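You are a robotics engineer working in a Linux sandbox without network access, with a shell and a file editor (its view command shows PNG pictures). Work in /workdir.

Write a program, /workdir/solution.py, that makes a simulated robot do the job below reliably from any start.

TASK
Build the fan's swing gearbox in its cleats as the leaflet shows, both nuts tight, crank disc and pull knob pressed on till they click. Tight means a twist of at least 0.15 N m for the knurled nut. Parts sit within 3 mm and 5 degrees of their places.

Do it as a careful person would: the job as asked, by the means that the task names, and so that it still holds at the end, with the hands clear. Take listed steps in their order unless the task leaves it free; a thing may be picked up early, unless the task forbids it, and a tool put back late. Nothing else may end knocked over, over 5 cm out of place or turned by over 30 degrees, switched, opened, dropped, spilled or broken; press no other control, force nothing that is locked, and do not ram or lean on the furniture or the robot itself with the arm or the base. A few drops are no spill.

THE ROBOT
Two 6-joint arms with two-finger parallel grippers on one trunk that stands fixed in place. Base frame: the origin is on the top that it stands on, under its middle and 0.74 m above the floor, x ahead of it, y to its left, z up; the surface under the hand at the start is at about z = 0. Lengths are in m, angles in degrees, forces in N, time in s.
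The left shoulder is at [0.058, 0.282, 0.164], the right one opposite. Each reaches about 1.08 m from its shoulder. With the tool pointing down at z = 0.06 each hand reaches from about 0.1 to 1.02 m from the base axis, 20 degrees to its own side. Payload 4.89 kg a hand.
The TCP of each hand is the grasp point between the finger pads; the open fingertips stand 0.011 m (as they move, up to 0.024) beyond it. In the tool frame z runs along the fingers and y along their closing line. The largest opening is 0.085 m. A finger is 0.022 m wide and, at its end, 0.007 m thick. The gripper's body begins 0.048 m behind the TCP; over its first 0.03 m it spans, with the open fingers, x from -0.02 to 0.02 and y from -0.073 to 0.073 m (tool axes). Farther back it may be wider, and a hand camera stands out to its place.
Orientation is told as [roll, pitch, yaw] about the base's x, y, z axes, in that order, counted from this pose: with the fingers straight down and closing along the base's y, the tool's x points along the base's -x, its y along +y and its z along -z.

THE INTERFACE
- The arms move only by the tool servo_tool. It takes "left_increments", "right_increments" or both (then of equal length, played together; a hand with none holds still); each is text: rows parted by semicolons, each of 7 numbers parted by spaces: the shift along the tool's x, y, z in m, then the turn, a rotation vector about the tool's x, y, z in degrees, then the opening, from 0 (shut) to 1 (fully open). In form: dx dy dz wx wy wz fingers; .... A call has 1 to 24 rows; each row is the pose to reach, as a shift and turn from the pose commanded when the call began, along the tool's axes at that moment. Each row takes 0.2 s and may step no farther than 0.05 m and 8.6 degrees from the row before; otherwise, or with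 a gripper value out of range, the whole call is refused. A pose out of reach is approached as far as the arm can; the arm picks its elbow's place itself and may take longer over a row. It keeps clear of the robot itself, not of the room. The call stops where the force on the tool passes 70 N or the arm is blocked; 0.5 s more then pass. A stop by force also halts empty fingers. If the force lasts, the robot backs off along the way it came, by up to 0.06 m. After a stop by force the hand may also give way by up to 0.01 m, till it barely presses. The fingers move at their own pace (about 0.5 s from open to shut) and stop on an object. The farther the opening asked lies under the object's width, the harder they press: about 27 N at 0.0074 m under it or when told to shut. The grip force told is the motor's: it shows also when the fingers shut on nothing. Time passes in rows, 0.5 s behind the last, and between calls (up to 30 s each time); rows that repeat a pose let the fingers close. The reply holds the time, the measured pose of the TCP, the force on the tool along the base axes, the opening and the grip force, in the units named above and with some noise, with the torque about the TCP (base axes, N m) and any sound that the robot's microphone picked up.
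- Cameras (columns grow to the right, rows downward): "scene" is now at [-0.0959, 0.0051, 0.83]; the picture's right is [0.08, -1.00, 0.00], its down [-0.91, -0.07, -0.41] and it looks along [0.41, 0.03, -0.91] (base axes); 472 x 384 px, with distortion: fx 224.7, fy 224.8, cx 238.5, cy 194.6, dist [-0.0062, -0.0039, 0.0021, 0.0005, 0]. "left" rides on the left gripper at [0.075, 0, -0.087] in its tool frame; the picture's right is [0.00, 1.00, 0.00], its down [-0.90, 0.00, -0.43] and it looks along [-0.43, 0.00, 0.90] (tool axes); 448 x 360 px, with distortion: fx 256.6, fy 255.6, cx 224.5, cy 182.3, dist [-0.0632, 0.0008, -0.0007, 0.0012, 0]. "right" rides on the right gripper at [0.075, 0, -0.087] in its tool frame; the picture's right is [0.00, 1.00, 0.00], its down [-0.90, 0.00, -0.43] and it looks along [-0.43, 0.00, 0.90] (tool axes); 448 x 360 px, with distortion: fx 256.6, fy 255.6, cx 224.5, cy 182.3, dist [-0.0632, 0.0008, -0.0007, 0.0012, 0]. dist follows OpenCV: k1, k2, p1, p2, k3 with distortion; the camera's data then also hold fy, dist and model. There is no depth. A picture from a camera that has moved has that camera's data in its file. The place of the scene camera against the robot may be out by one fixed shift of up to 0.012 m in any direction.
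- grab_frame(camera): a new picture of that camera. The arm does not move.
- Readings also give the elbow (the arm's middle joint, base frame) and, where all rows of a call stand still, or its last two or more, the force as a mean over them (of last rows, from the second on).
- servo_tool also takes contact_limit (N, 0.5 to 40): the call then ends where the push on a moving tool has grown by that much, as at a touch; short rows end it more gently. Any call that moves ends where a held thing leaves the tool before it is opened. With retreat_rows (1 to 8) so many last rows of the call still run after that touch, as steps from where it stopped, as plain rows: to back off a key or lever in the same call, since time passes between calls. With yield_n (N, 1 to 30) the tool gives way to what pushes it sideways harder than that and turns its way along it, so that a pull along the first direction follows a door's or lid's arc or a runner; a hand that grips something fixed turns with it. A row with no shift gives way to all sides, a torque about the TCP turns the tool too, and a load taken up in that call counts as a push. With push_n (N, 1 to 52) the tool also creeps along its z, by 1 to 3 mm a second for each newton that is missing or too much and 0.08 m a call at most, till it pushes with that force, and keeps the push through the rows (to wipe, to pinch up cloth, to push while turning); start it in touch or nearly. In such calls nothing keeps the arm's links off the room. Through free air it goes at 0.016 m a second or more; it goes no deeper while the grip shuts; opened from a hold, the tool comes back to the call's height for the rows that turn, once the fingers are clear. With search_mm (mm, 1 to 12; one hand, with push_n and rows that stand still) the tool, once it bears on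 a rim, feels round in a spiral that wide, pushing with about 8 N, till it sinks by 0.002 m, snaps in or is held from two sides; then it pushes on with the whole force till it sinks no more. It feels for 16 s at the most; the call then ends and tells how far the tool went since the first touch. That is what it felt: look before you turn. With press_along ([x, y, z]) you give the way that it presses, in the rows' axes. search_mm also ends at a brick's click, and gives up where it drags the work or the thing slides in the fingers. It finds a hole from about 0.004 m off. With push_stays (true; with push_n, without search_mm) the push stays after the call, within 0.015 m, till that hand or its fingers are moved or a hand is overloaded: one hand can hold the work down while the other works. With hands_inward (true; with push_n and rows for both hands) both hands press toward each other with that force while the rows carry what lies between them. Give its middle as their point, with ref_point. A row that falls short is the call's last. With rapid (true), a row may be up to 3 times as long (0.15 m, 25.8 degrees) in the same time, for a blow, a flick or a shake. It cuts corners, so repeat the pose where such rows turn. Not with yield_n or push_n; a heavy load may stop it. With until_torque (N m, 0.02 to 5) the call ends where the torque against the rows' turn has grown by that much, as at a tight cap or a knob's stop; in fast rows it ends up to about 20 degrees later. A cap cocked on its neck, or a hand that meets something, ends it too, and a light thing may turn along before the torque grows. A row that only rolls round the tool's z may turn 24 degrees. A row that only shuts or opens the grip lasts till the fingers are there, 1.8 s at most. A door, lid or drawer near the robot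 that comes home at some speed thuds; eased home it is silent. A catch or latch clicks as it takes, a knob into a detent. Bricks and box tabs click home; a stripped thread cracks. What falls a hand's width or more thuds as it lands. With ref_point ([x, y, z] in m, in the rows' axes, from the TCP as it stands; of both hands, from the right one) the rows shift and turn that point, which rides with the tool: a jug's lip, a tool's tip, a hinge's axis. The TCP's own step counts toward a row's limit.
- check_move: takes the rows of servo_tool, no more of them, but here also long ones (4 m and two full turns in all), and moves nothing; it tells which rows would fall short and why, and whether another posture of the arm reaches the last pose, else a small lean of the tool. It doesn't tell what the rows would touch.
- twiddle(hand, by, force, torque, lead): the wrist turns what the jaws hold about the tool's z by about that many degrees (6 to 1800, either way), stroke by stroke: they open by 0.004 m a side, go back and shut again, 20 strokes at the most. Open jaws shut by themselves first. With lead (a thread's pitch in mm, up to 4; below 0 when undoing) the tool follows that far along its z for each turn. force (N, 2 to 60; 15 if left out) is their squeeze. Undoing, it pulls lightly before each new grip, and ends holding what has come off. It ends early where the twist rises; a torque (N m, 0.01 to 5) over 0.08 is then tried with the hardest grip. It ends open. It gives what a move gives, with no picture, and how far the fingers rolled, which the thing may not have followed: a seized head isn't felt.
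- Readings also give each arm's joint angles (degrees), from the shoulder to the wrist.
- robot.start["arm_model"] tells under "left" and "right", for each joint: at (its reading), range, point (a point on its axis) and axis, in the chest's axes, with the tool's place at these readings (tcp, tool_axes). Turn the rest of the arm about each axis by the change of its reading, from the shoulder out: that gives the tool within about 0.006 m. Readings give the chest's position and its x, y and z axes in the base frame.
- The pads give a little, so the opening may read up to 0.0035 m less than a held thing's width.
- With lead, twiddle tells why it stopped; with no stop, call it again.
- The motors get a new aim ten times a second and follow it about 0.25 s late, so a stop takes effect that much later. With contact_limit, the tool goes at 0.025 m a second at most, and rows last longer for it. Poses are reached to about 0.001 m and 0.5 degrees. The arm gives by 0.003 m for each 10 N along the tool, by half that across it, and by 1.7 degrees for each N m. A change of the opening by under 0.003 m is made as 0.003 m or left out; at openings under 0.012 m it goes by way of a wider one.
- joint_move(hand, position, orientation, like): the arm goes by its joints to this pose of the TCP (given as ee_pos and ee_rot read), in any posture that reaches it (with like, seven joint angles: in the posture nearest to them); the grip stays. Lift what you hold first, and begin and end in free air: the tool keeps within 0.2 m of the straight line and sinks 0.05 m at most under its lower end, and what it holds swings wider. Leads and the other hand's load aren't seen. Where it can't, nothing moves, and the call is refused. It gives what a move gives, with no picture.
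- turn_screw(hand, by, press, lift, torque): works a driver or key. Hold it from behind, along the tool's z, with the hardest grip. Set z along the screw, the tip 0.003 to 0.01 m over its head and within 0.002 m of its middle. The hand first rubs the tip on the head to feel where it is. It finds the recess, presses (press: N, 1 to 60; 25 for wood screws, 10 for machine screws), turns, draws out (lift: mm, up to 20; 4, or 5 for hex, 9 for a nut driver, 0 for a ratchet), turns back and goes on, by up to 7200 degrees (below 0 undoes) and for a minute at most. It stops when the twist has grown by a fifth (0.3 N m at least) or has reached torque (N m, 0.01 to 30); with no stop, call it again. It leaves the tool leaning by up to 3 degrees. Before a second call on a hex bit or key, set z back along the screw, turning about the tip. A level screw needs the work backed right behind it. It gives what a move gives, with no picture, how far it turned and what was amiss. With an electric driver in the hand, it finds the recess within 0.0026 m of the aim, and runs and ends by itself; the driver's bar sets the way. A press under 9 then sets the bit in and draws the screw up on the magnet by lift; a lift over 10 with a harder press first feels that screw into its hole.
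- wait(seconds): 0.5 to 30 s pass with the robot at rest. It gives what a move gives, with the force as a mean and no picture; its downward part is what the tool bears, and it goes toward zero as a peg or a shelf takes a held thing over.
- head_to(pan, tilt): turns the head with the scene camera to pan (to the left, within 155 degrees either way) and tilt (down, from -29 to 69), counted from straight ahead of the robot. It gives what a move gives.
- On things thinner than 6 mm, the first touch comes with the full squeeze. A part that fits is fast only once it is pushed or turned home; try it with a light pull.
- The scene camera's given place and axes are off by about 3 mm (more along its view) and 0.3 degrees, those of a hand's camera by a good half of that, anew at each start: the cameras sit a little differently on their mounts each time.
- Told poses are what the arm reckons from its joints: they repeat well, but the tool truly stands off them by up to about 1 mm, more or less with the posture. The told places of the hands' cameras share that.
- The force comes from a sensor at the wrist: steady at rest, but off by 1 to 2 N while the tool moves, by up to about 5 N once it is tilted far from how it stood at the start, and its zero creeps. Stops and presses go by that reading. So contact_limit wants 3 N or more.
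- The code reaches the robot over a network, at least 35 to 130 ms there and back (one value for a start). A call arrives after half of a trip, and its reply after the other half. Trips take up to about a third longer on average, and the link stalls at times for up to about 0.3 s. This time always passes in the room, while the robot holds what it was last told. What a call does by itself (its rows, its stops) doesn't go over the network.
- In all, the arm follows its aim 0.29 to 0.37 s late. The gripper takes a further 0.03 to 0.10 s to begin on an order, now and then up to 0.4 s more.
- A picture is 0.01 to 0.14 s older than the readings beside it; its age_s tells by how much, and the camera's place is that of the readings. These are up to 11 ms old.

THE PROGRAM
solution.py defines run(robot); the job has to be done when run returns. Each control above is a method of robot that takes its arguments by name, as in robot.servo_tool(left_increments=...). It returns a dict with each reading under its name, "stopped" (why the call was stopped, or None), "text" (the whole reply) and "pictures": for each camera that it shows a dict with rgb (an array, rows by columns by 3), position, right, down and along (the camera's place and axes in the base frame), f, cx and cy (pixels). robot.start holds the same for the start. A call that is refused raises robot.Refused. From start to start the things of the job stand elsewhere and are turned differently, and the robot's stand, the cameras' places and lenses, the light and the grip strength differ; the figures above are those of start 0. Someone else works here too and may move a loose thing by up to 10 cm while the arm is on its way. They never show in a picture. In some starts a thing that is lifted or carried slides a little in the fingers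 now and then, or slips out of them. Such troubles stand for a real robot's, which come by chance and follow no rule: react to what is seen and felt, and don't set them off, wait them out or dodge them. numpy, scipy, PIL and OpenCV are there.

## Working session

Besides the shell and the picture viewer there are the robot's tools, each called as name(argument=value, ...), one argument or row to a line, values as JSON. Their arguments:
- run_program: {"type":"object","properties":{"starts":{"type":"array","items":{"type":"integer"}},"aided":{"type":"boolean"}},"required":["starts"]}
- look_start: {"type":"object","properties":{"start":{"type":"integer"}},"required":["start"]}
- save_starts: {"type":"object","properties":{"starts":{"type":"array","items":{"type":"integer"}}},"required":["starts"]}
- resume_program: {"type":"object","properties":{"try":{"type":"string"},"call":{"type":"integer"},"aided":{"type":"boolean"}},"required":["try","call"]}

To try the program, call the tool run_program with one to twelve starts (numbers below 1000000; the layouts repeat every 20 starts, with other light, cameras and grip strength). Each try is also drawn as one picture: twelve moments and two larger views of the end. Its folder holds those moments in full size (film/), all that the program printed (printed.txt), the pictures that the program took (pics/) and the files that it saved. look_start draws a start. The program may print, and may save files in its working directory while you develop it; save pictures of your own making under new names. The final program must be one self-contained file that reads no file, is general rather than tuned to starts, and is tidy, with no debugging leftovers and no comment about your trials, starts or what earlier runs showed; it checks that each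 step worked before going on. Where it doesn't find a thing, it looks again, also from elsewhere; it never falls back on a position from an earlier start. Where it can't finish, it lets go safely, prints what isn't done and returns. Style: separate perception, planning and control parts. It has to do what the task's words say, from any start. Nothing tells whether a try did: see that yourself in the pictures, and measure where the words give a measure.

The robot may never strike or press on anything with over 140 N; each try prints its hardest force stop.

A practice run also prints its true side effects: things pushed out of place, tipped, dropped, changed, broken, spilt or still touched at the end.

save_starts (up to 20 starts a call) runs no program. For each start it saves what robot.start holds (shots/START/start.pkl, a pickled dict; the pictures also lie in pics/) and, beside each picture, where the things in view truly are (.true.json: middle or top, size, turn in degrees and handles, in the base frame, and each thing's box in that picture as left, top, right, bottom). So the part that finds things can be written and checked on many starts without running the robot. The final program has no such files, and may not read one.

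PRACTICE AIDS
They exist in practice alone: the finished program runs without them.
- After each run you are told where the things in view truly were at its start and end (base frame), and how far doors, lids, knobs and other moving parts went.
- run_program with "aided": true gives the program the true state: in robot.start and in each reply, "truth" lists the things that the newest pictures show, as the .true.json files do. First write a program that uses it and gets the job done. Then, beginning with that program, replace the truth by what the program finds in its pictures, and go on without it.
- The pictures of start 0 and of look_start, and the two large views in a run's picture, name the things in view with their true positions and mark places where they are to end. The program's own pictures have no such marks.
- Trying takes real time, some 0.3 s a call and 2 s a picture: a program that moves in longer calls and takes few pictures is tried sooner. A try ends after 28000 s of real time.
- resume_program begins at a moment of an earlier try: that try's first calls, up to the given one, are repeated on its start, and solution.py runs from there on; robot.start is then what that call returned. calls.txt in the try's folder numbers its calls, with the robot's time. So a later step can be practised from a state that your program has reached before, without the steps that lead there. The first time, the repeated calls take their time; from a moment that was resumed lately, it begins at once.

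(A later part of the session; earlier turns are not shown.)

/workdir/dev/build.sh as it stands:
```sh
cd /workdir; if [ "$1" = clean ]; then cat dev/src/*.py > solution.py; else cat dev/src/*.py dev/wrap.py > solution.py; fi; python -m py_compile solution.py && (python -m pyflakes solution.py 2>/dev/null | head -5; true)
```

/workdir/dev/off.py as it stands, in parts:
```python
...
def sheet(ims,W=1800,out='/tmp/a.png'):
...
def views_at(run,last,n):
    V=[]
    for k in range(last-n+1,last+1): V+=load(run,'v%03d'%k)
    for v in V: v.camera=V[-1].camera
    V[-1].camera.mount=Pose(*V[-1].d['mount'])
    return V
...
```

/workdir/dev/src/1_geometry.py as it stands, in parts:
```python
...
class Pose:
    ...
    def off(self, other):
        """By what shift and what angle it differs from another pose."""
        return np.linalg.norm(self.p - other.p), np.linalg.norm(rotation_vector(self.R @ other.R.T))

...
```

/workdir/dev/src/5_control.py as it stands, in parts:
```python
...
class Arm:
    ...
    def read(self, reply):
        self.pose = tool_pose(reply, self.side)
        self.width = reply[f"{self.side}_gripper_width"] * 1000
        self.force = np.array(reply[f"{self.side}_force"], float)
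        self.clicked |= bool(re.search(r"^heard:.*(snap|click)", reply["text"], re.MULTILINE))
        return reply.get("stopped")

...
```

```bash
cd /workdir; cat dev/inject.py; cat dev/wrap.py; awk 'length>120{print FILENAME": "FNR": "length}' dev/src/*.py; cat dev/odd.py; ls runs | tail -5
```

```text
# ---- development only: makes trouble on purpose
_F={(0.53, 0.303): 11, (0.565, 0.329): 14, (0.528, 0.325): 15, (0.499, 0.257): 17, (0.583, 0.404): 5, (0.591, 0.277): 4, (0.659, 0.38): 9, (0.507, 0.458): 3, (0.624, 0.282): 10, (0.502, 0.25): 12, (0.411, 0.522): 1, (0.576, 0.404): 2, (0.6, 0.298): 18, (0.561, 0.267): 13, (0.665, 0.366): 7, (0.512, 0.229): 19, (0.507, 0.239): 6, (0.51, 0.233): 16, (0.533, 0.291): 8}
_PLAN={1:{1:('top',90),10:('top',60)},2:{10:('top',125),11:'nopress'},3:{0:('at',-72,-6,9,8),10:'nopress'},4:{8:'bind',2:('top',90),10:('drop',)},
 5:{0:('at',-87,2,0,-22),10:('top',125)},6:{0:('drop',),1:('top',90),10:('drop',)},7:{0:('at',-73,-15,9,-15),10:('top',60),9:'bind'},8:{0:('drop',),10:('drop',),11:('top',90)},
 9:{0:('drop',),3:('top',110),10:('drop',)},11:{0:('drop',),5:('top',90),10:('drop',)},13:{0:('drop',),8:('top',125),11:'nopress',10:'nopress'},15:{0:('drop',),4:('top',90),10:('drop',)}}
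_done=set(); _rng=np.random.default_rng()
def _plan(st):
    return _PLAN.get(_F.get(tuple(round(float(x),3) for x in _R.start['left_ee_pos'][:2]),0),{}).get(LEAFLET.index(st))
_lower=Builder.lower
def _inj(s,st,goal):
    p=_plan(st); a=s.arm; w=a.width
    if p and p[0] in('drop','at') and st not in _done:
        _done.add(st)
        if p[0]=='at':
            s.travel(s.bench.case.pose@placed(p[1],p[2],p[3]+12,p[4])@Pose(turn(z=wrapped(goal.yaw-s.bench.case.pose.yaw)),np.zeros(3))@s.held.pose.inverse()); a.descend(10,5,step=3); a.set_fingers(w+8); a.rise(60); _say('INJECTED at',st.part.name)
        else:
            here=a.aim; there=goal@s.held.pose.inverse()
            z=s.floor-(here@s.held.pose).p[2]+here.p[2]; d=(there.p-here.p)*[1,1,0]; far=_rng.uniform(5,min(75,np.linalg.norm(d))); u=unit(d)
            top=here.at_height(z); a.move(top)
            poses=[top.shifted(u*x) for x in np.arange(1,5)*max(far/2,1)]; rows=a.rows(poses); key=list(rows)[0]; R=rows[key].split(';')
            R=[R[0]]+[r.rsplit(' ',1)[0]+' %.3f'%min(1,(w+12)/85) for r in R[1:]]
            a.read(a.robot.servo_tool(**{key:';'.join(R)})); a.aim=a.pose; a.opening=min(85,w+12)
            _say('INJECTED',st.part.name,'%.0f'%far)
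    return _lower(s,st,goal)
Builder.lower=_inj
_bring=Builder.bring
def _br(s,st,wary):
    p=_plan(st); b=s.bench; body=b.loose[st]; grip=st.part.grip
    if p=='nopress' and st not in _done:
        _done.add(st); s.press=lambda m:None; _bring(s,st,wary); del s.press; _say('INJECTED nopress',s.arm.clicked); return
    if not(p and p[0]=='top' and st not in _done): return _bring(s,st,wary)
    G=[]; spots=free_spots(b,b.case.pose.p+[100,s.arm.sign*90,0],body.shape.radius,without=body)[:2]
    C=[Clutter(b.bodies(without=body),x,b.level) for x in spots]
    for pick in sorted(picks(b,body,grip,(-60,-45,-30,30,45,60)),key=lambda g:g.cost)[:40]:
        for sg,sw,i,h in itertools.product(BOTH,(0,90,-90),(0,1),(3,15)):
            g=replace(pick,goal=placed(*spots[i]).shifted(h*UP)@body.shape.resting(turn(z=sw)@turn(*pick.pick.R[:,1]*sg*p[1])@body.pose.R))
            if g.put.tilt>100 and abs(tool_yaw(g.put))<140 and C[i].clearance(g.put,grip.width,grip.width+12)>1: G.append(replace(g,cost=g.cost+(180-g.put.tilt)/10+h/3))
    g=s.first_in_reach(sorted(G,key=lambda g:g.cost)[:150])
    if not g: _done.add(st); _say('INJECTED nothing',len(G)); return _bring(s,st,wary)
    if s.take(st,g):
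        _done.add(st); s.travel(g.goal@s.held.pose.inverse()); s.let_go(grip.width+12); b.dropped.add(st); _say('INJECTED topple',st.part.name,p[1])
    else: s.put_aside(st)
Builder.bring=_br
_tight=Builder.tighten
def _ti(s,st):
    if _plan(st)=='bind' and st not in _done:
        _done.add(st); a=s.arm
        def tw(by,lead,torque):
            del a.twiddle; r=a.twiddle(400,lead,torque); _say('INJECTED bind',r); return r[0],0.25
        a.twiddle=tw
    return _tight(s,st)
Builder.tighten=_ti


# ---- development wrapper (logs pictures and truth)
import pickle as _pk, time as _tm
np.set_printoptions(precision=1,suppress=True,linewidth=200)
_L=open('log.txt','w')
def _say(*a): print('%4.0f v%03d'%(_R.last['t'],_R.n-1),*a,file=_L,flush=True)
class _Log:
    def __init__(s,r): s._r=r; s.start=r.start; s.Refused=r.Refused; s.n=0; s.last=r.start; s.truth=[]; s.calls=0; _pk.dump(r.start,open('start.pkl','wb'))
    def __getattr__(s,name):
        f=getattr(s._r,name)
        def call(**kw):
            s.calls+=1
            rep=f(**kw)
            if name=='grab_frame':
                c=kw['camera']; s.truth=rep.get('truth') or []
                _pk.dump({'pic':rep['pictures'][c],'side':c,'pos':s.last[c+'_ee_pos'],'rot':s.last[c+'_ee_rot'],'w':s.last[c+'_gripper_width'],'truth':s.truth,'t':s.last['t'],'call':s.calls,'mount':[(a.camera.mount.R,a.camera.mount.p) for a in _B.arms if a.side==c][0],'held':_B.held and (_B.held.pose.R,_B.held.pose.p)},open('v%03d.pkl'%s.n,'wb')); s.n+=1
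            elif 'left_ee_pos' in rep:
                s.last=rep
                ex=[l[:150] for l in rep['text'].split('\n') if not l.startswith(('t:','left','right','chest','head','strokes')) and 'changed by as much as was asked' not in l]
                if ex: _say('   >>',name,s.calls,ex)
            return rep
        return call
def _tr(name,near):
    T=[t for t in _R.truth if name in t['name']]
    if not T: return ''
    t=min(T,key=lambda t:np.hypot(*(np.array(t['centre'][:2])*1000-near[:2])))
    return ' TRUE %s z%d yaw %d tilt %d'%([round(v*1000) for v in t['centre'][:2]],round(t['foot_top_z'][0]*1000),t['yaw'],t['tilt'])
def _ps(p): return '%s yaw %.1f tilt %.1f'%(p.p,p.yaw,p.tilt)
def _hook(owner,name,after):
    f=owner[name] if isinstance(owner,dict) else getattr(owner,name)
    def g(*a,**k):
        r=f(*a,**k); after(r,*a,**k); return r
    if isinstance(owner,dict): owner[name]=g
    else: setattr(owner,name,g)
def _q(views,b,col,others): return 'e%.2f c%.2f b%.2f'%(edge_support(views,b,others),colour_share(views,col,b.pose(b.shape.core)[None])[0],bare_share(views,b.surroundings()[None])[0])
_hook(globals(),'calibrate',lambda r,v,*a:len(a)>1 and _say('calib',_ps(r),'was z %.1f'%a[0].p[2],(v[0].camera.told.inverse()@v[0].camera.mount).p,len(v)))
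_known={}
def _disc(r,s,v):
    global _known
    now={st.part.name.split()[-1]+str(LEAFLET.index(st)):b for st,b in s.loose.items()}
    new={k:b.pose.p[:2].round().astype(int).tolist()+([round(b.pose.tilt)] if b.pose.tilt>5 else []) for k,b in now.items() if _known.get(k) is not b}; gone=[k for k in _known if k not in now]
    if new or gone or len(v)>3: _say('discover',new,'gone',gone)
_d0=Bench.discover
def _d(s,v,lost=None):
    global _known; _known={st.part.name.split()[-1]+str(LEAFLET.index(st)):b for st,b in s.loose.items()}; _d0(s,v,lost); _disc(None,s,v)
Bench.discover=_d
_hook(Bench,'confirm',lambda r,s,v,st:_say('confirm',st.part.name,len(v),r and _ps(r.pose)+' '+_q(v,r,st.part.colour,s.bodies())+_tr(st.part.name,r.pose.p)))
_hook(Bench,'on_seat',lambda r,s,v,st:_say('misfit',st.part.name,r and '%s %.1fdeg e%.2f c%.2f'%((s.seat(st).inverse()@r.pose).p,r.pose.off(s.seat(st))[1],edge_support(v,r,s.bodies()),colour_share(v,st.part.colour,r.core[None])[0]),'case',(s.cleats.pose.inverse()@s.case.pose).p[:2],'%.1f'%wrapped(s.case.pose.yaw-s.cleats.pose.yaw,180),_tr(st.part.name,s.seat(st).p)))
def _fo(r,s,v):
    p,w=s.contrasts(v,s.slid[None]); w=(w&s.shown)[0]
    _say('  slid',r,'%.2f'%(np.linalg.norm(s.slid)*np.sign(s.slid[2])),'m%.2f'%np.corrcoef(p[0,w],s.pattern[0,w])[0,1],'est',_ps(v.tool@s.pose),_tr(s.step.part.name,v.tool.p))
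_hook(Load,'follow',_fo)
_hook(Load,'__init__',lambda r,s,v,st,g,h:_say('  load d',s.gripped.p-h.p,rotation_vector(s.gripped.R@h.R.T),'e%.2f'%edge_support([v],Body(s.shape,v.tool@s.gripped)),'est',_ps(v.tool@s.pose),_tr(st.part.name,v.tool.p)))
_hook(Builder,'take',lambda r,s,st,g,w=0:_say('take',r,st.part.name,'yaw %.0f -> %.0f'%(tool_yaw(g.pick),tool_yaw(g.put)),'lean %.0f -> %.0f'%(180-g.pick.tilt,180-g.put.tilt),'hold',g.hold.p,'w %.1f'%s.arm.width,'call',_R.calls))
_hook(Arm,'descend',lambda r,s,d,l,step=1:l>=8 and _B.held and _say('  descend',r,'foot',(_B.bench.case.pose.inverse()@s.pose@_B.held.pose).p,'F',s.force))
for _n in('lower','rearrange','put_aside','press_on_top','tighten','still_there','set_down'): _hook(Builder,_n,lambda r,s,*a,_n=_n:(r is not True or _n=='press_on_top') and _say(_n,r,'call',_R.calls))
_hook(Builder,'fasten',lambda r,s,st:_say('built',st.part.name,'call',_R.calls))
_init=Builder.__init__
def _i(s,r):
    global _B; _B=s; _init(s,r)
Builder.__init__=_i
_run=run
def run(robot):
    global _R; _R=_Log(robot); t=_tm.time(); c=_tm.process_time()
    import io,contextlib
    out=io.StringIO()
    with contextlib.redirect_stdout(out): _run(_R)
    _say(out.getvalue().replace(': fitted\n',', ')); print(out.getvalue().split('fitted\n')[-1],'real %.0f cpu %.0f'%(_tm.time()-t,_tm.process_time()-c))
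import sys,re,numpy as np
# prints only the unusual lines of logs
for run in sys.argv[1:]:
    print('==',run); nd=0
    for l in open(run+'/log.txt'):
        l=l.rstrip(); v=[float(x) for m in re.findall(r'\[([-\d. e]+)\]',l) for x in m.split()]
        e=re.search(r' e(\d\.\d\d)',l); e=float(e.group(1)) if e else 1
        if 'load d' in l: odd=max(map(abs,v[:3]))>1.0 or max(map(abs,v[3:6]))>3 or e<0.45
        elif ' slid ' in l:
            m=re.search(r'slid (\S+) (\S+) m(\S+)',l); odd=m.group(1)!='True' or abs(float(m.group(2)))>0.7 or not float(m.group(3))>0.35
            t=re.search(r'TRUE.* z(\d+)',l); odd|=bool(t) and abs(float(t.group(1))-v[2])>2
        elif 'misfit knurled' in l and 'None' not in l and np.hypot(*v[:2])<1.3 and 4<v[2]<6 and e>.5: odd=False
        elif 'misfit' in l: odd='None' in l or np.linalg.norm(v[:3])>1.3 or e<0.48 or float(re.search(r'([\d.]+)deg',l).group(1))>3.3
        elif 'confirm' in l: odd='None' in l or e<0.48 or float(re.search(r' c([\d.]+)',l).group(1))<0.42 or float(re.search(r' b([\d.]+)',l).group(1))<0.6
        elif 'descend' in l: nd+=1; odd='True' in l or nd>1 or v[-1]>9
        elif 'take' in l: nd=0; odd='take True' not in l
        elif 'discover' in l: odd=int(l[6:9] if l[5]=='v' else 99)>19
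        elif 'calib' in l: odd=False
        elif '>>' in l: odd=not re.search(r"\['fingers rolled: (9\d\d|10\d\d).0'\]|\['heard: snap'\]|\d\.0', 'stopped: the twist at the wrist rose to the torque asked",l)
        elif 'built' in l or not l: odd=False
        else: odd=True
        if odd: print(l[:200])
024_start7
024_start8
024_start9
025_start4
026_start4
```

```bash
cd /workdir; sh dev/build.sh && cat dev/inject.py >> solution.py && python -m py_compile solution.py && tail -3 solution.py; df -h . | tail -1; du -sh runs
```

```text
        a.twiddle=tw
    return _tight(s,st)
Builder.tighten=_ti
/dev/vda        252G  9.9G   72G  13% /
8.4G	runs
```

run_program(
  starts=[2,13,4,9,3],
  aided=true,
)

```text
start 2: the program ran to its end; ended at 1104 s after 684 calls; force stops 0; side effects: none; picture: runs/027_start2/film.png
truly, at the start (base frame, m): worm shaft middle [0.227, 0.135, 0.039], turned -90.0 degrees; bearing block middle [0.207, 0.2, 0.03], turned -90.0 degrees; bearing block middle [0.262, 0.2, 0.03], turned -90.0 degrees; large crank gear middle [0.322, 0.14, 0.047], turned -90.0 degrees; pinion spindle middle [0.327, 0.21, 0.05], turned -90.0 degrees; worm wheel middle [0.217, 0.27, 0.032], turned -90.0 degrees; clutch ring middle [0.287, 0.27, 0.028], turned -90.0 degrees; gearbox cover middle [0.317, -0.135, 0.039], turned -90.0 degrees; knurled nut middle [0.207, -0.235, 0.031], turned -90.0 degrees; knurled nut middle [0.267, -0.235, 0.031], turned -90.0 degrees; crank disc middle [0.217, -0.11, 0.035], turned -90.0 degrees; pull knob middle [0.217, -0.17, 0.04], turned -90.0 degrees; leaflet middle [0.602, 0.016, 0.133], turned -90.0 degrees; blue job board middle [0.327, 0.015, 0.02], turned -90.0 degrees; gear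 case middle [0.242, 0.015, 0.05], turned -90.0 degrees
truly, at the end (base frame, m): worm shaft middle [0.241, 0.047, 0.044], turned -90.0 degrees; bearing block middle [0.223, 0.047, 0.053], turned -90.0 degrees; bearing block middle [0.261, 0.047, 0.053], turned -90.0 degrees; large crank gear middle [0.242, -0.003, 0.053], turned -90.0 degrees; pinion spindle middle [0.242, 0.025, 0.055], turned -91.0 degrees; worm wheel middle [0.242, 0.026, 0.047], turned -91.0 degrees; clutch ring middle [0.242, 0.026, 0.058], turned -91.0 degrees; gearbox cover middle [0.242, 0.016, 0.051], turned -90.0 degrees; knurled nut middle [0.242, 0.07, 0.072], turned -123.0 degrees; knurled nut middle [0.243, -0.04, 0.072], turned -123.0 degrees; crank disc middle [0.242, -0.003, 0.077], turned -90.0 degrees; pull knob middle [0.242, 0.025, 0.086], turned -90.0 degrees; blue work shorts middle [0.49, -0.497, 0.004], its own corners (two of the hem, then the upper outer ends) [[0.254, -0.313, 0.002], [0.253, -0.324, 0.008], [0.731, -0.442, 0.007], [0.731, -0.438, -0.002]], the middle of its top edge [0.73, -0.637, 0.0], 53% lying open; leaflet middle [0.602, 0.016, 0.133], turned -90.0 degrees; blue job board middle [0.327, 0.015, 0.02], turned -90.0 degrees; gear case middle [0.242, 0.015, 0.05], turned -90.0 degrees
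The gearbox is built.
 real 1028 cpu 42

start 13: the program ran to its end; ended at 738 s after 586 calls; force stops 0; side effects: none; picture: runs/027_start13/film.png
truly, at the start (base frame, m): worm shaft middle [0.227, 0.085, 0.039], turned -90.0 degrees; bearing block middle [0.207, 0.15, 0.03], turned -90.0 degrees; bearing block middle [0.262, 0.15, 0.03], turned -90.0 degrees; large crank gear middle [0.322, 0.09, 0.047], turned -90.0 degrees; pinion spindle middle [0.327, 0.16, 0.05], turned -90.0 degrees; worm wheel middle [0.217, 0.22, 0.032], turned -90.0 degrees; clutch ring middle [0.287, 0.22, 0.028], turned -90.0 degrees; gearbox cover middle [0.317, -0.185, 0.039], turned -90.0 degrees; knurled nut middle [0.207, -0.285, 0.031], turned -90.0 degrees; knurled nut middle [0.267, -0.285, 0.031], turned -90.0 degrees; crank disc middle [0.217, -0.16, 0.035], turned -90.0 degrees; pull knob middle [0.217, -0.22, 0.04], turned -90.0 degrees; leaflet middle [0.597, -0.035, 0.133], turned -90.0 degrees; blue job board middle [0.327, -0.035, 0.02], turned -90.0 degrees; gear case middle [0.242, -0.035, 0.05], turned -90.0 degrees
truly, at the end (base frame, m): worm shaft middle [0.243, -0.004, 0.044], turned 90.0 degrees; bearing block middle [0.261, -0.004, 0.053], turned -90.0 degrees; large crank gear middle [0.242, -0.054, 0.053], turned -90.0 degrees; gearbox cover middle [0.235, -0.035, 0.062], turned -88.0 degrees; knurled nut middle [0.207, -0.285, 0.031], turned -90.0 degrees; knurled nut middle [0.267, -0.285, 0.031], turned -90.0 degrees; crank disc middle [0.217, -0.16, 0.035], turned -90.0 degrees; pull knob middle [0.217, -0.22, 0.04], turned -90.0 degrees; blue work shorts middle [0.49, -0.547, 0.004], its own corners (two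 of the hem, then the upper outer ends) [[0.254, -0.363, 0.002], [0.253, -0.374, 0.008], [0.731, -0.492, 0.007], [0.731, -0.488, -0.002]], the middle of its top edge [0.73, -0.687, 0.0], 53% lying open; leaflet middle [0.597, -0.035, 0.133], turned -90.0 degrees; blue job board middle [0.327, -0.035, 0.02], turned -90.0 degrees; gear case middle [0.242, -0.035, 0.05], turned -90.0 degrees
Stopped: the cover was not found.
Not done: cover, knurled nut, knurled nut, crank disc, pull knob.
 real 678 cpu 101

start 4: the program ran to its end; ended at 400 s after 290 calls; force stops 0; side effects: none; picture: runs/027_start4/film.png
truly, at the start (base frame, m): worm shaft middle [0.227, 0.085, 0.039], turned -90.0 degrees; bearing block middle [0.207, 0.15, 0.03], turned -90.0 degrees; bearing block middle [0.262, 0.15, 0.03], turned -90.0 degrees; large crank gear middle [0.322, 0.09, 0.047], turned -90.0 degrees; pinion spindle middle [0.327, 0.16, 0.05], turned -90.0 degrees; worm wheel middle [0.217, 0.22, 0.032], turned -90.0 degrees; clutch ring middle [0.287, 0.22, 0.028], turned -90.0 degrees; gearbox cover middle [0.317, -0.185, 0.039], turned -90.0 degrees; knurled nut middle [0.207, -0.285, 0.031], turned -90.0 degrees; knurled nut middle [0.267, -0.285, 0.031], turned -90.0 degrees; crank disc middle [0.217, -0.16, 0.035], turned -90.0 degrees; pull knob middle [0.217, -0.22, 0.04], turned -90.0 degrees; leaflet middle [0.597, -0.035, 0.133], turned -90.0 degrees; blue job board middle [0.327, -0.035, 0.02], turned -90.0 degrees; gear case middle [0.242, -0.035, 0.05], turned -90.0 degrees
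truly, at the end (base frame, m): worm shaft middle [0.243, -0.004, 0.044], turned -90.0 degrees; bearing block middle [0.207, 0.15, 0.03], turned -90.0 degrees; bearing block middle [0.279, 0.035, 0.03], turned -82.0 degrees; large crank gear middle [0.337, 0.06, 0.047], turned -85.0 degrees; pinion spindle middle [0.327, 0.16, 0.05], turned -90.0 degrees; worm wheel middle [0.217, 0.22, 0.032], turned -90.0 degrees; clutch ring middle [0.287, 0.22, 0.028], turned -90.0 degrees; gearbox cover middle [0.317, -0.185, 0.039], turned -90.0 degrees; knurled nut middle [0.207, -0.285, 0.031], turned -90.0 degrees; knurled nut middle [0.267, -0.285, 0.031], turned -90.0 degrees; crank disc middle [0.217, -0.16, 0.035], turned -90.0 degrees; pull knob middle [0.217, -0.22, 0.04], turned -90.0 degrees; blue work shorts middle [0.49, -0.547, 0.004], its own corners (two of the hem, then the upper outer ends) [[0.254, -0.363, 0.002], [0.253, -0.374, 0.008], [0.731, -0.492, 0.007], [0.731, -0.488, -0.002]], the middle of its top edge [0.73, -0.687, 0.0], 53% lying open; leaflet middle [0.597, -0.035, 0.133], turned -90.0 degrees; blue job board middle [0.327, -0.035, 0.02], turned -90.0 degrees; gear case middle [0.242, -0.035, 0.05], turned -90.0 degrees
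Stopped: the bearing block cannot be taken where it lies.
Not done: bearing block, bearing block, large crank gear, pinion spindle, worm wheel, clutch ring, cover, knurled nut, knurled nut, crank disc, pull knob.
 real 395 cpu 85

start 9: the program ran to its end; ended at 691 s after 514 calls; force stops 0; side effects: none; picture: runs/027_start9/film.png
truly, at the start (base frame, m): worm shaft middle [0.227, 0.085, 0.039], turned -90.0 degrees; bearing block middle [0.207, 0.15, 0.03], turned -90.0 degrees; bearing block middle [0.262, 0.15, 0.03], turned -90.0 degrees; large crank gear middle [0.322, 0.09, 0.047], turned -90.0 degrees; pinion spindle middle [0.327, 0.16, 0.05], turned -90.0 degrees; worm wheel middle [0.217, 0.22, 0.032], turned -90.0 degrees; clutch ring middle [0.287, 0.22, 0.028], turned -90.0 degrees; gearbox cover middle [0.317, -0.185, 0.039], turned -90.0 degrees; knurled nut middle [0.207, -0.285, 0.031], turned -90.0 degrees; knurled nut middle [0.267, -0.285, 0.031], turned -90.0 degrees; crank disc middle [0.217, -0.16, 0.035], turned -90.0 degrees; pull knob middle [0.217, -0.22, 0.04], turned -90.0 degrees; leaflet middle [0.597, -0.035, 0.133], turned -90.0 degrees; blue job board middle [0.327, -0.035, 0.02], turned -90.0 degrees; gear case middle [0.242, -0.035, 0.05], turned -90.0 degrees
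truly, at the end (base frame, m): worm shaft middle [0.242, -0.003, 0.044], turned -91.0 degrees; bearing block middle [0.223, -0.003, 0.053], turned -90.0 degrees; bearing block middle [0.261, -0.004, 0.053], turned -90.0 degrees; large crank gear middle [0.344, 0.087, 0.037], turned -176.0 degrees; pinion spindle middle [0.327, 0.16, 0.05], turned -90.0 degrees; worm wheel middle [0.217, 0.22, 0.032], turned -90.0 degrees; clutch ring middle [0.287, 0.22, 0.028], turned -90.0 degrees; gearbox cover middle [0.317, -0.185, 0.039], turned -90.0 degrees; knurled nut middle [0.207, -0.285, 0.031], turned -90.0 degrees; knurled nut middle [0.267, -0.285, 0.031], turned -90.0 degrees; crank disc middle [0.217, -0.16, 0.035], turned -90.0 degrees; pull knob middle [0.217, -0.22, 0.04], turned -90.0 degrees; blue work shorts middle [0.49, -0.547, 0.004], its own corners (two of the hem, then the upper outer ends) [[0.254, -0.363, 0.002], [0.253, -0.374, 0.008], [0.731, -0.492, 0.007], [0.731, -0.488, -0.002]], the middle of its top edge [0.73, -0.687, 0.0], 53% lying open; leaflet middle [0.597, -0.035, 0.133], turned -90.0 degrees; blue job board middle [0.327, -0.035, 0.02], turned -90.0 degrees; gear case middle [0.242, -0.035, 0.05], turned -90.0 degrees
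Stopped: the large crank gear would not go on.
Not done: large crank gear, pinion spindle, worm wheel, clutch ring, cover, knurled nut, knurled nut, crank disc, pull knob.
 real 610 cpu 89

start 3: the program ran to its end; ended at 1471 s after 1581 calls; force stops 0; side effects: none; picture: runs/027_start3/film.png
truly, at the start (base frame, m): worm shaft middle [0.177, 0.135, 0.039], turned -90.0 degrees; bearing block middle [0.157, 0.2, 0.03], turned -90.0 degrees; bearing block middle [0.212, 0.2, 0.03], turned -90.0 degrees; large crank gear middle [0.272, 0.14, 0.047], turned -90.0 degrees; pinion spindle middle [0.277, 0.21, 0.05], turned -90.0 degrees; worm wheel middle [0.167, 0.27, 0.032], turned -90.0 degrees; clutch ring middle [0.237, 0.27, 0.028], turned -90.0 degrees; gearbox cover middle [0.267, -0.135, 0.039], turned -90.0 degrees; knurled nut middle [0.157, -0.235, 0.031], turned -90.0 degrees; knurled nut middle [0.217, -0.235, 0.031], turned -90.0 degrees; crank disc middle [0.167, -0.11, 0.035], turned -90.0 degrees; pull knob middle [0.167, -0.17, 0.04], turned -90.0 degrees; leaflet middle [0.547, 0.015, 0.133], turned -90.0 degrees; blue job board middle [0.277, 0.015, 0.02], turned -90.0 degrees
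truly, at the end (base frame, m): worm shaft middle [0.192, 0.047, 0.044], turned -90.0 degrees; bearing block middle [0.173, 0.047, 0.053], turned -90.0 degrees; bearing block middle [0.211, 0.047, 0.053], turned -90.0 degrees; large crank gear middle [0.192, -0.003, 0.053], turned -93.0 degrees; pinion spindle middle [0.192, 0.025, 0.055], turned -90.0 degrees; worm wheel middle [0.192, 0.025, 0.047], turned -90.0 degrees; clutch ring middle [0.193, 0.025, 0.058], turned -90.0 degrees; gearbox cover middle [0.192, 0.015, 0.051], turned -90.0 degrees; knurled nut middle [0.192, 0.07, 0.072], turned -117.0 degrees; knurled nut middle [0.192, -0.04, 0.072], turned -119.0 degrees; crank disc middle [0.192, -0.003, 0.077], turned -91.0 degrees; pull knob middle [0.192, 0.025, 0.086], turned -90.0 degrees; blue work shorts middle [0.44, -0.497, 0.004], its own corners (two of the hem, then the upper outer ends) [[0.204, -0.313, 0.002], [0.203, -0.324, 0.008], [0.681, -0.442, 0.007], [0.681, -0.438, -0.002]], the middle of its top edge [0.68, -0.637, 0.0], 53% lying open; leaflet middle [0.547, 0.015, 0.133], turned -90.0 degrees; blue job board middle [0.277, 0.015, 0.02], turned -90.0 degrees
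The gearbox is built.
 real 1437 cpu 80
```

```bash
cd /workdir; python dev/odd.py runs/027_start13 runs/027_start4 runs/027_start9 | cut -c1-230; grep -n "cover" runs/027_start13/log.txt | tail -20 | cut -c1-220
```

```text
== runs/027_start13
 152 v024 INJECTED worm shaft 63
 152 v024 lower False call 107
 156 v024 put_aside None call 110
 164 v027 misfit worm shaft None case [-0.1  0.2] -0.0  TRUE [231, 50] z22 yaw 88 tilt 112
 176 v031 misfit worm shaft None case [-0.1  0.2] -0.0  TRUE [231, 50] z22 yaw 88 tilt 112
 192 v036 discover {'shaft0': [223, 54]} gone []
 223 v042   slid True 0.00 m0.51 est [230.9  50.6  51.3] yaw 87.3 tilt 0.1  TRUE [231, 50] z49 yaw 88 tilt 112
 225 v043   slid True 0.00 m0.35 est [242.3  -3.2  53.9] yaw 90.2 tilt 0.2  TRUE [242, -4] z52 yaw 91 tilt 112
 575 v112    >> servo_tool 470 ['stopped in row 8 (right hand): the held thing left the tool; the commanded pose is now the measured one']
 575 v112 lower False call 470
 578 v112 put_aside None call 473
 588 v115 misfit cover None case [0.4 0.2] -0.1  TRUE [235, -35] z36 yaw -88 tilt 27
 600 v119 misfit cover None case [0.3 0.1] -0.1  TRUE [235, -35] z36 yaw -88 tilt 27
 615 v124 discover {} gone []
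 645 v129 discover {} gone []
 671 v134 discover {'cover7': [478, 64, 91]} gone []
 738 v134 worm shaft, bearing block, bearing block, large crank gear, pinion spindle, worm wheel, clutch ring, Stopped: the cover was not found.
Not done: cover, knurled nut, knurled nut, crank disc, pull knob.
== runs/027_start4
 203 v033 take False bearing block yaw -0 -> 0 lean 0 -> 0 hold [ 0.   0.  26.8] w 34.8 call 150
 203 v033 put_aside None call 150
 213 v036 confirm bearing block 3 None
 213 v036 discover {'block1': [284, 83]} gone []
 241 v042    >> servo_tool 187 ['stopped in row 5 (left hand): the held thing left the tool; the commanded pose is now the measured one']
 241 v042 lower False call 187
 245 v042 put_aside None call 190
 255 v045 misfit bearing block None case [0. 0.] -0.0  TRUE [279, 35] z24 yaw -82 tilt 0
 266 v049 misfit bearing block None case [ 0. -0.] -0.0  TRUE [279, 35] z24 yaw -82 tilt 0
 282 v054 discover {'block1': [279, 35]} gone []
 342 v062    >> servo_tool 262 ['stopped in row 5 (left hand): the held thing left the tool; the commanded pose is now the measured one']
 342 v062 set_down False call 262
 346 v062 put_aside None call 265
 346 v062 rearrange None call 265
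 400 v068 worm shaft, Stopped: the bearing block cannot be taken where it lies.
Not done: bearing block, bearing block, large crank gear, pinion spindle, worm wheel, clutch ring, cover, knurled nut, knurled nut, crank disc, pull knob.
== runs/027_start9
 156 v024 INJECTED worm shaft 38
 156 v024 lower False call 106
 159 v024 put_aside None call 109
 168 v027 misfit worm shaft None case [-0.2 -0. ] 0.0  TRUE [233, 64] z22 yaw -84 tilt 25
 180 v031 misfit worm shaft None case [-0.2 -0. ] 0.0  TRUE [233, 64] z22 yaw -84 tilt 25
 196 v036 discover {'shaft0': [233, 64]} gone []
 229 v042   slid True 0.00 m0.50 est [233.2  64.6  51.7] yaw 96.4 tilt 0.8  TRUE [233, 64] z49 yaw -85 tilt 24
 231 v043   slid True 0.00 m0.57 est [242.5  -3.2  55.2] yaw 90.0 tilt 0.3  TRUE [242, -4] z52 yaw -91 tilt 24
 382 v071 INJECTED topple large crank gear 110
 400 v076 discover {'gear3': [341, 106, 116]} gone []
 436 v080 take False large crank gear yaw 88 -> 90 lean 45 -> 72 hold [-20.9   0.   27.1] w 26.4 call 336
 436 v080 put_aside None call 336
 436 v080 rearrange None call 336
 466 v084 take False large crank gear yaw 90 -> 90 lean 45 -> 72 hold [-20.9   0.   27.1] w 25.7 call 358
 466 v084 put_aside None call 358
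 466 v084 rearrange None call 358
 498 v088 take False large crank gear yaw 91 -> 90 lean 45 -> 72 hold [-20.9   0.   27.1] w 25.7 call 380
 498 v088 put_aside None call 380
 498 v088 rearrange None call 380
 528 v092 take False large crank gear yaw 89 -> 90 lean 45 -> 72 hold [-20.9   0.   27.1] w 26.0 call 402
 528 v092 put_aside None call 402
 528 v092 rearrange None call 402
 559 v096 take False large crank gear yaw 89 -> 90 lean 45 -> 72 hold [-20.9   0.   27.1] w 26.9 call 424
 559 v096 put_aside None call 424
 559 v096 rearrange None call 424
 590 v100 take False large crank gear yaw 97 -> 90 lean 45 -> 71 hold [-20.9  -0.   27.1] w 25.7 call 446
 590 v100 put_aside None call 446
 590 v100 rearrange None call 446
 622 v104 take False large crank gear yaw 98 -> 90 lean 45 -> 72 hold [-20.9   0.   27.1] w 26.0 call 468
 622 v104 put_aside None call 468
 622 v104 rearrange None call 468
 654 v108 take False large crank gear yaw 98 -> 90 lean 45 -> 72 hold [-20.9  -0.   27.1] w 25.7 call 490
 654 v108 put_aside None call 490
 654 v108 rearrange None call 490
 686 v112 take False large crank gear yaw 100 -> 90 lean 45 -> 72 hold [-20.9  -0.   27.1] w 25.7 call 512
 686 v112 put_aside None call 512
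 686 v112 rearrange None call 512
 691 v112 worm shaft, bearing block, bearing block, Stopped: the large crank gear would not go on.
Not done: large crank gear, pinion spindle, worm wheel, clutch ring, cover, knurled nut, knurled nut, crank disc, pull knob.
1:  43 v010 discover {'cover7': [317, -185], 'gear3': [322, 90], 'disc10': [217, -160], 'knob11': [217, -220], 'nut8': [267, -285], 'nut9': [207, -285]} gone []
3: 101 v019 discover {'wheel5': [216, 220], 'shaft0': [226, 85], 'spindle4': [326, 160], 'ring6': [286, 220], 'block1': [206, 150], 'block2': [261, 150]} gone []
13: 192 v036 discover {'shaft0': [223, 54]} gone []
70: 555 v109 confirm cover 3 [ 316.8 -184.8   24.3] yaw -90.1 tilt 0.0 e0.78 c0.65 b0.67 TRUE [317, -185] z24 yaw -90 tilt 0
72: 572 v111 take True cover yaw 90 -> 90 lean 0 -> 0 hold [ 0.   0.  33.1] w 57.9 call 467
77: 588 v115 misfit cover None case [0.4 0.2] -0.1  TRUE [235, -35] z36 yaw -88 tilt 27
78: 600 v119 misfit cover None case [0.3 0.1] -0.1  TRUE [235, -35] z36 yaw -88 tilt 27
79: 615 v124 discover {} gone []
80: 645 v129 discover {} gone []
81: 671 v134 discover {'cover7': [478, 64, 91]} gone []
82: 738 v134 worm shaft, bearing block, bearing block, large crank gear, pinion spindle, worm wheel, clutch ring, Stopped: the cover was not found.
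83:Not done: cover, knurled nut, knurled nut, crank disc, pull knob.
```

```bash
cd /workdir; sed -n 1,200p runs/027_start4/log.txt | cut -c1-220; cat dev/off.py
```

```text
  43 v010 discover {'cover7': [317, -185], 'gear3': [322, 90], 'disc10': [217, -160], 'knob11': [217, -220], 'nut8': [267, -285], 'nut9': [207, -285]} gone []
  68 v010 calib [242.2 -35.   24.2] yaw -90.0 tilt 0.0 was z 24.0 [ 0.3  1.  -1.5] 9
 100 v019 discover {'wheel5': [217, 220], 'shaft0': [227, 85], 'spindle4': [327, 160], 'ring6': [287, 220], 'block1': [262, 150], 'block2': [207, 150]} gone []
 122 v019 calib [242.2 -35.   24.2] yaw -90.0 tilt 0.0 was z 25.2 [-2.1  0.7  0.1] 9
 132 v022 confirm worm shaft 3 [227.   84.9  33. ] yaw 90.1 tilt 0.0 e0.67 c0.71 b0.75 TRUE [227, 85] z33 yaw -90 tilt 0
 149 v024   load d [-0.4  0.1 -0. ] [-0.5  0.   0.1] e0.64 est [227.2  84.6  32.8] yaw 89.9 tilt 0.5  TRUE [227, 85] z33 yaw -90 tilt 0
 152 v024 take True worm shaft yaw -90 -> -90 lean 0 -> 0 hold [ 0.   0.  16.8] w 72.0 call 105
 152 v025   slid True 0.00 m0.79 est [226.9  84.9  60.2] yaw 89.9 tilt 0.5  TRUE [227, 85] z60 yaw -90 tilt 0
 154 v026   slid True 0.00 m0.55 est [241.4  -3.5  55.2] yaw 89.9 tilt 0.2  TRUE [241, -3] z55 yaw -90 tilt 0
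 160 v026   descend False foot [-31.1   0.2  14. ] F [0.7 0.4 2.7]
 174 v029 misfit worm shaft [0.1 0.3 0.6] 0.6deg e0.76 c0.72 case [0.  0.1] -0.0  TRUE [243, -4] z38 yaw -90 tilt 0
 174 v029 built worm shaft call 125
 182 v032 confirm bearing block 3 [262.1 150.1  24.2] yaw 89.8 tilt 0.0 e0.85 c0.74 b0.95 TRUE [262, 150] z24 yaw -90 tilt 0
 203 v033 take False bearing block yaw -0 -> 0 lean 0 -> 0 hold [ 0.   0.  26.8] w 34.8 call 150
 203 v033 put_aside None call 150
 213 v036 confirm bearing block 3 None
 213 v036 discover {'block1': [284, 83]} gone []
 221 v039 confirm bearing block 3 [284.5  83.   24.2] yaw 99.9 tilt 0.0 e0.83 c0.75 b0.96 TRUE [284, 83] z24 yaw -80 tilt 0
 237 v041   load d [-0.3 -0.  -0. ] [-0.  -0.1  0. ] e0.64 est [284.7  83.3  24.1] yaw 99.6 tilt 0.2  TRUE [284, 83] z24 yaw -80 tilt 0
 240 v041 take True bearing block yaw 10 -> 0 lean 0 -> 0 hold [ 0.   0.  26.8] w 22.8 call 184
 240 v042   slid True 0.00 m0.87 est [284.7  84.   51. ] yaw 99.6 tilt 0.2  TRUE [284, 84] z51 yaw -80 tilt 0
 241 v042    >> servo_tool 187 ['stopped in row 5 (left hand): the held thing left the tool; the commanded pose is now the measured one']
 241 v042 lower False call 187
 245 v042 put_aside None call 190
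 255 v045 misfit bearing block None case [0. 0.] -0.0  TRUE [279, 35] z24 yaw -82 tilt 0
 266 v049 misfit bearing block None case [ 0. -0.] -0.0  TRUE [279, 35] z24 yaw -82 tilt 0
 282 v054 discover {'block1': [279, 35]} gone []
 301 v057 confirm bearing block 3 [279.4  35.1  24.2] yaw 97.7 tilt 0.0 e0.83 c0.77 b0.95 TRUE [279, 35] z24 yaw -82 tilt 0
 321 v060 confirm large crank gear 3 [322.2  90.1  24.3] yaw 0.0 tilt 0.0 e0.73 c0.82 b1.00 TRUE [322, 90] z24 yaw -90 tilt 0
 338 v062   load d [ 0. -0. -0.] [-0. -0. -0.] e0.76 est [322.1  90.5  24.4] yaw 0.0 tilt 0.1  TRUE [322, 91] z24 yaw -90 tilt 0
 341 v062 take True large crank gear yaw 0 -> 0 lean 0 -> 0 hold [ 0.   0.  42.1] w 14.1 call 260
 342 v062    >> servo_tool 262 ['stopped in row 5 (left hand): the held thing left the tool; the commanded pose is now the measured one']
 342 v062 set_down False call 262
 346 v062 put_aside None call 265
 346 v062 rearrange None call 265
 356 v065 confirm bearing block 3 [279.2  35.   24.2] yaw 97.6 tilt 0.0 e0.82 c0.76 b0.95 TRUE [279, 35] z24 yaw -82 tilt 0
 383 v068 confirm bearing block 3 [279.5  35.2  24.2] yaw 97.9 tilt 0.0 e0.77 c0.72 b0.95 TRUE [279, 35] z24 yaw -82 tilt 0
 400 v068 worm shaft, Stopped: the bearing block cannot be taken where it lies.
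Not done: bearing block, bearing block, large crank gear, pinion spindle, worm wheel, clutch ring, cover, knurled nut, knurled nut, crank disc, pull knob.

import sys,pickle,glob,cv2,numpy as np
np.set_printoptions(precision=2,suppress=True,linewidth=200)
import os
src=''.join(open(f).read() for f in sorted(glob.glob('/workdir/dev/src/*.py')))
exec(compile(src,'src','exec'))
def load(run,pat='v*'):
    st=pickle.load(open(run+'/start.pkl','rb'))
    cams={s:Camera(st['pictures'][s],tool_pose(st,s)) for s in('left','right')}
    out=[]
    for f in sorted(glob.glob(run+'/'+pat+'.pkl')):
        d=pickle.load(open(f,'rb')); v=View(d['pic'],cams[d['side']],np.array(d['pos'])*1000,d['w']*1000,grid(placed(z=24),(150,480),(-250,280),6)); v.d=d; v.name=os.path.basename(f)[:-4]; v.side=d['side']; out.append(v)
    return out
SH={'worm shaft':WORM,'bearing block':BLOCK,'large crank gear':GEAR,'pinion spindle':SPINDLE,'worm wheel':WHEEL,'clutch ring':RING,'gearbox cover':COVER,'knurled nut':NUT,'crank disc':DISC,'pull knob':KNOB,'gear case':CASE}
def truths(v):
    return [(t['name'],Body(SH[t['name']],placed(t['centre'][0]*1000,t['centre'][1]*1000,t['foot_top_z'][0]*1000,t['yaw']))) for t in v.d['truth'] if t['name'] in SH]
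def draw(v,bodies,sc=5,pad=8,full=False):
    pts=[v.pixels(b.pose(b.shape.outline(b.pose.inverse()(v.pose.p))[:,:3])) for b in bodies]
    uv=np.vstack(pts); lo=np.clip(uv.min(0)-pad,0,[440,350]).astype(int); hi=np.clip(uv.max(0)+pad,lo+5,[448,360]).astype(int)
    if full: lo=np.array([0,0]); hi=np.array([448,360])
    rgb=v.d['pic']['rgb'].copy(); rgb[v.clear==0,0]=np.minimum(255,rgb[v.clear==0,0].astype(int)+50)
    im=cv2.resize(rgb[lo[1]:hi[1],lo[0]:hi[0],::-1].copy(),None,fx=sc,fy=sc,interpolation=cv2.INTER_CUBIC)
    for a,b in((uv-lo+.5)*sc-.5): cv2.circle(im,(int(round(a)),int(round(b))),1 if sc>3 else 0,(0,255,0),-1)
    return im[::-1,::-1]
def sheet(ims,W=1800,out='/tmp/a.png'):
    rows=[[]];w=0
    for i in ims:
        i=i[:,:W]
        if w+i.shape[1]>W: rows.append([]);w=0
        rows[-1].append(i);w+=i.shape[1]
    o=[]
    for r in rows:
        h=max(i.shape[0] for i in r); x=np.hstack([np.pad(i,((0,h-i.shape[0]),(0,0),(0,0))) for i in r]); o.append(np.pad(x,((0,0),(0,W-x.shape[1]),(0,0))))
    cv2.imwrite(out,np.vstack(o))

import re,copy
PARTS={('gearbox cover' if s.part.name=='cover' else s.part.name):s.part for s in LEAFLET}
def views_at(run,last,n):
    V=[]
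    for k in range(last-n+1,last+1): V+=load(run,'v%03d'%k)
    for v in V: v.camera=V[-1].camera
    V[-1].camera.mount=Pose(*V[-1].d['mount'])
    return V
def all_truth(V):
    T={}
    for v in V:
        for n,b in truths(v): T[n,tuple(np.round(b.pose.p[:2]/8))]=(n,b)
    out=[]
    for n,b in T.values():
        if not any(n==m and gap(b.pose.p,o.pose.p)<4 for m,o in out): out.append((n,b))
    return out
def events(run,word):
    for l in open(run+'/log.txt'):
        m=re.match(r'\s*\d+ v(\d+) +'+word+r' (.*)',l)
        if m: yield int(m.group(1)),m.group(2)
def fixed(run):
    c=[x for _,x in events(run,'calib')][-1]; v=[float(x) for x in re.findall(r'-?[\d.]+',c)[:4]]
    return placed(*v)
def mk(fx,others):
    b=Bench(fx); b.bodies=lambda without=None:others; return b
```

View /workdir/runs/027_start13/film.png

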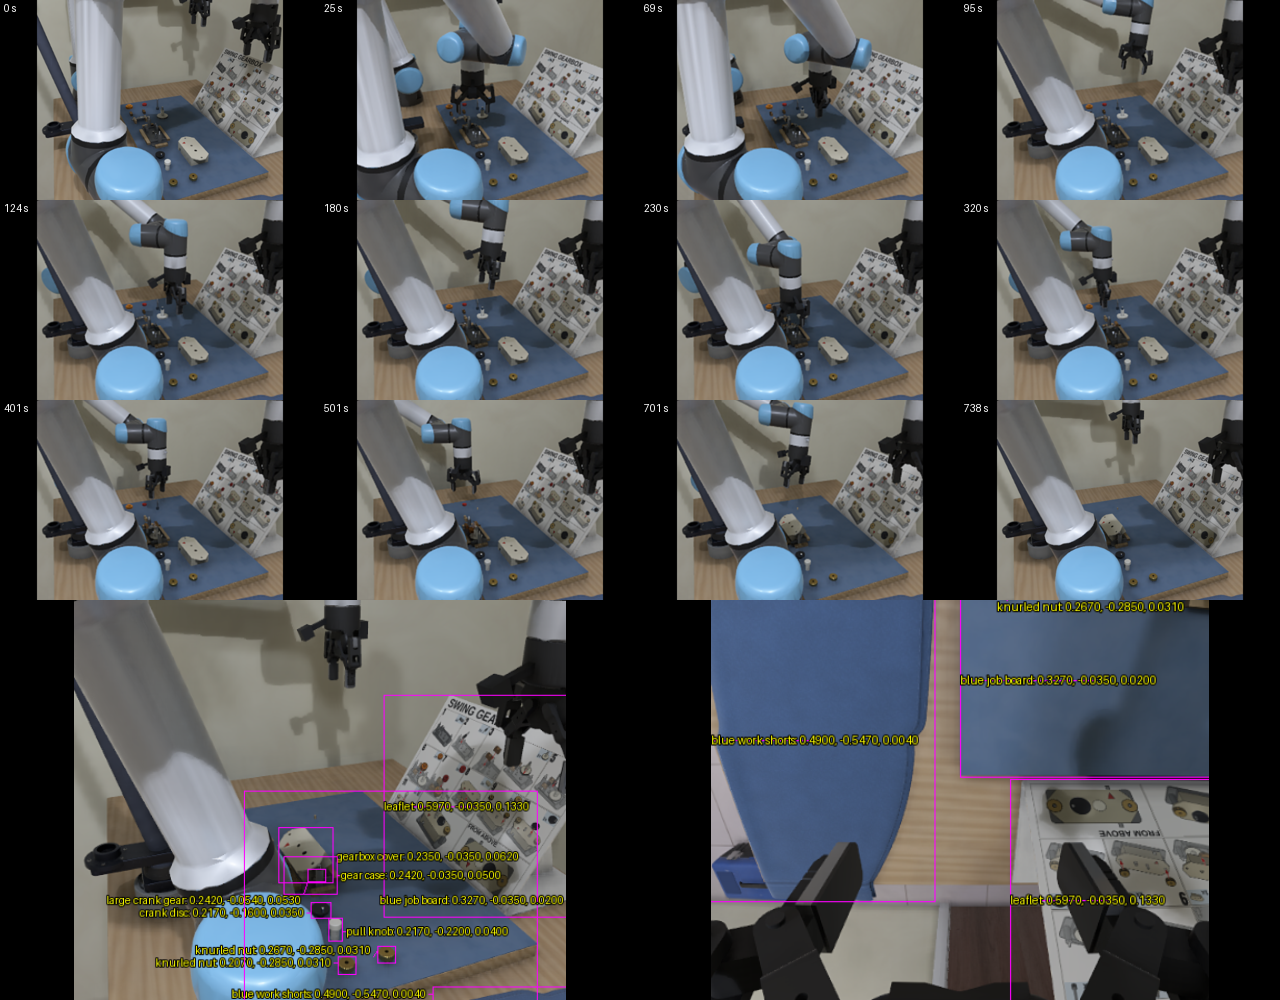

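```bash
cd /workdir; ls runs | wc -l; for f in runs/*/log.txt; do awk -v f=$f '/take True/{p=$0} /left the tool/{ if (inj!=1) print f, substr(p,1,50), "|", substr($0,1,75)} ' $f; done | cut -c6-200
```

```text
97
020_start1/log.txt  610 v086 take True worm wheel yaw 0 -> -90 lean 0 |  612 v087    >> servo_tool 846 ['stopped in row 7 (left hand): the held thi
020_start13/log.txt  238 v041 take True bearing block yaw -0 -> -0 lea |  283 v050    >> servo_tool 227 ['stopped in row 2 (left hand): the held thi
020_start17/log.txt  324 v059 take True pinion spindle yaw 0 -> 60 lea |  326 v060    >> servo_tool 270 ['stopped in row 7 (left hand): the held thi
020_start17/log.txt  571 v108 take True cover yaw 90 -> 90 lean 0 -> 0 |  620 v117    >> servo_tool 526 ['stopped in row 1 (right hand): the held th
021_start1/log.txt  355 v050 take True worm shaft yaw 83 -> 90 lean 0 |  365 v052    >> servo_tool 261 ['stopped in row 16 (left hand): the held th
021_start1/log.txt  410 v061 take True worm shaft yaw -89 -> -90 lean |  470 v069    >> servo_tool 341 ['stopped in row 4 (left hand): the held thi
021_start1/log.txt  507 v077 take True bearing block yaw 0 -> -0 lean |  509 v078    >> servo_tool 378 ['stopped in row 4 (left hand): the held thi
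021_start13/log.txt  546 v102 take True cover yaw 90 -> 90 lean 0 -> 0 |  598 v112    >> servo_tool 486 ['stopped in row 4 (right hand): the held th
021_start17/log.txt  194 v034 take True bearing block yaw -0 -> 0 lean |  195 v035    >> servo_tool 152 ['stopped in row 4 (left hand): the held thi
022_start15/log.txt  637 v121 take True knurled nut yaw 0 -> 0 lean 0  |  908 v134    >> servo_tool 845 ['stopped in row 1 (right hand): the held th
023_start1/log.txt  515 v093 take True large crank gear yaw 0 -> 0 le |  566 v103    >> servo_tool 459 ['stopped in row 2 (left hand): the held thi
023_start17/log.txt  150 v024 take True worm shaft yaw -90 -> -90 lean |  221 v041    >> servo_tool 166 ['stopped in row 2 (left hand): the held thi
023_start17/log.txt  385 v078 take True bearing block yaw 0 -> -0 lean |  461 v095    >> servo_tool 375 ['stopped in row 4 (left hand): the held thi
023_start17/log.txt  570 v117 take True bearing block yaw -0 -> -0 lea |  572 v118    >> servo_tool 469 ['stopped in row 4 (left hand): the held thi
023_start4/log.txt  840 v163 take True knurled nut yaw 0 -> 0 lean 0  | 1101 v176    >> servo_tool 1013 ['stopped in row 1 (right hand): the held t
027_start13/log.txt  572 v111 take True cover yaw 90 -> 90 lean 0 -> 0 |  575 v112    >> servo_tool 470 ['stopped in row 8 (right hand): the held th
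027_start4/log.txt  240 v041 take True bearing block yaw 10 -> 0 lean |  241 v042    >> servo_tool 187 ['stopped in row 5 (left hand): the held thi
027_start4/log.txt  341 v062 take True large crank gear yaw 0 -> 0 le |  342 v062    >> servo_tool 262 ['stopped in row 5 (left hand): the held thi
```

```bash
cd /workdir; cat > /tmp/v.py <<'E'
exec(open('/workdir/dev/off.py').read())
V=views_at('runs/027_start13',119,7)
sheet([cv2.resize(v.d['pic']['rgb'][::-1,::-1,::-1].copy(),None,fx=1.3,fy=1.3) for v in V])
for t in V[-1].d['truth']: print(t)
E
python /tmp/v.py | cut -c1-600
```

```text
{'name': 'worm shaft', 'centre': [0.243, -0.004, 0.044], 'size': [0.013, 0.072, 0.013], 'yaw': 90.0, 'tilt': 120, 'foot_top_z': [0.035, 0.053]}
{'name': 'bearing block', 'centre': [0.261, -0.004, 0.053], 'size': [0.023, 0.01, 0.011], 'yaw': -90.0, 'tilt': 0, 'foot_top_z': [0.047, 0.058]}
{'name': 'bearing block', 'centre': [0.223, -0.004, 0.053], 'size': [0.023, 0.01, 0.011], 'yaw': -90.0, 'tilt': 0, 'foot_top_z': [0.047, 0.058]}
{'name': 'large crank gear', 'centre': [0.242, -0.054, 0.053], 'size': [0.043, 0.043, 0.045], 'yaw': -90.0, 'tilt': 0, 'foot_top_z': [0.03, 0.075]}
{'name': 'pinion spindle', 'centre': [0.244, -0.025, 0.055], 'size': [0.011, 0.011, 0.051], 'yaw': -90.0, 'tilt': 4, 'foot_top_z': [0.029, 0.081]}
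{'name': 'worm wheel', 'centre': [0.243, -0.026, 0.047], 'size': [0.029, 0.029, 0.015], 'yaw': -90.0, 'tilt': 4, 'foot_top_z': [0.038, 0.055]}
{'name': 'clutch ring', 'centre': [0.244, -0.026, 0.058], 'size': [0.02, 0.02, 0.008], 'yaw': -90.0, 'tilt': 4, 'foot_top_z': [0.054, 0.063]}
{'name': 'gearbox cover', 'centre': [0.235, -0.035, 0.062], 'size': [0.128, 0.058, 0.03], 'yaw': -88.0, 'tilt': 27, 'foot_top_z': [0.036, 0.089]}
{'name': 'knurled nut', 'centre': [0.207, -0.285, 0.031], 'size': [0.023, 0.023, 0.013], 'yaw': -90.0, 'tilt': 0, 'foot_top_z': [0.024, 0.037]}
{'name': 'knurled nut', 'centre': [0.267, -0.285, 0.031], 'size': [0.023, 0.023, 0.013], 'yaw': -90.0, 'tilt': 0, 'foot_top_z': [0.024, 0.037]}
{'name': 'crank disc', 'centre': [0.217, -0.16, 0.035], 'size': [0.03, 0.03, 0.022], 'yaw': -90.0, 'tilt': 0, 'foot_top_z': [0.024, 0.046]}
{'name': 'pull knob', 'centre': [0.217, -0.22, 0.04], 'size': [0.019, 0.019, 0.031], 'yaw': -90.0, 'tilt': 0, 'foot_top_z': [0.024, 0.055]}
{'name': 'gear case', 'centre': [0.242, -0.035, 0.05], 'size': [0.128, 0.058, 0.051], 'yaw': -90.0, 'tilt': 0, 'foot_top_z': [0.024, 0.075]}
{'name': 'blue job board', 'centre': [0.327, -0.035, 0.02], 'size': [0.6, 0.32, 0.04], 'yaw': -90.0, 'tilt': 0, 'foot_top_z': [0.0, 0.04]}
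{'name': 'leaflet', 'centre': [0.597, -0.035, 0.133], 'size': [0.42, 0.193, 0.265], 'yaw': -90.0, 'tilt': 0, 'foot_top_z': [0.0, 0.265]}
```

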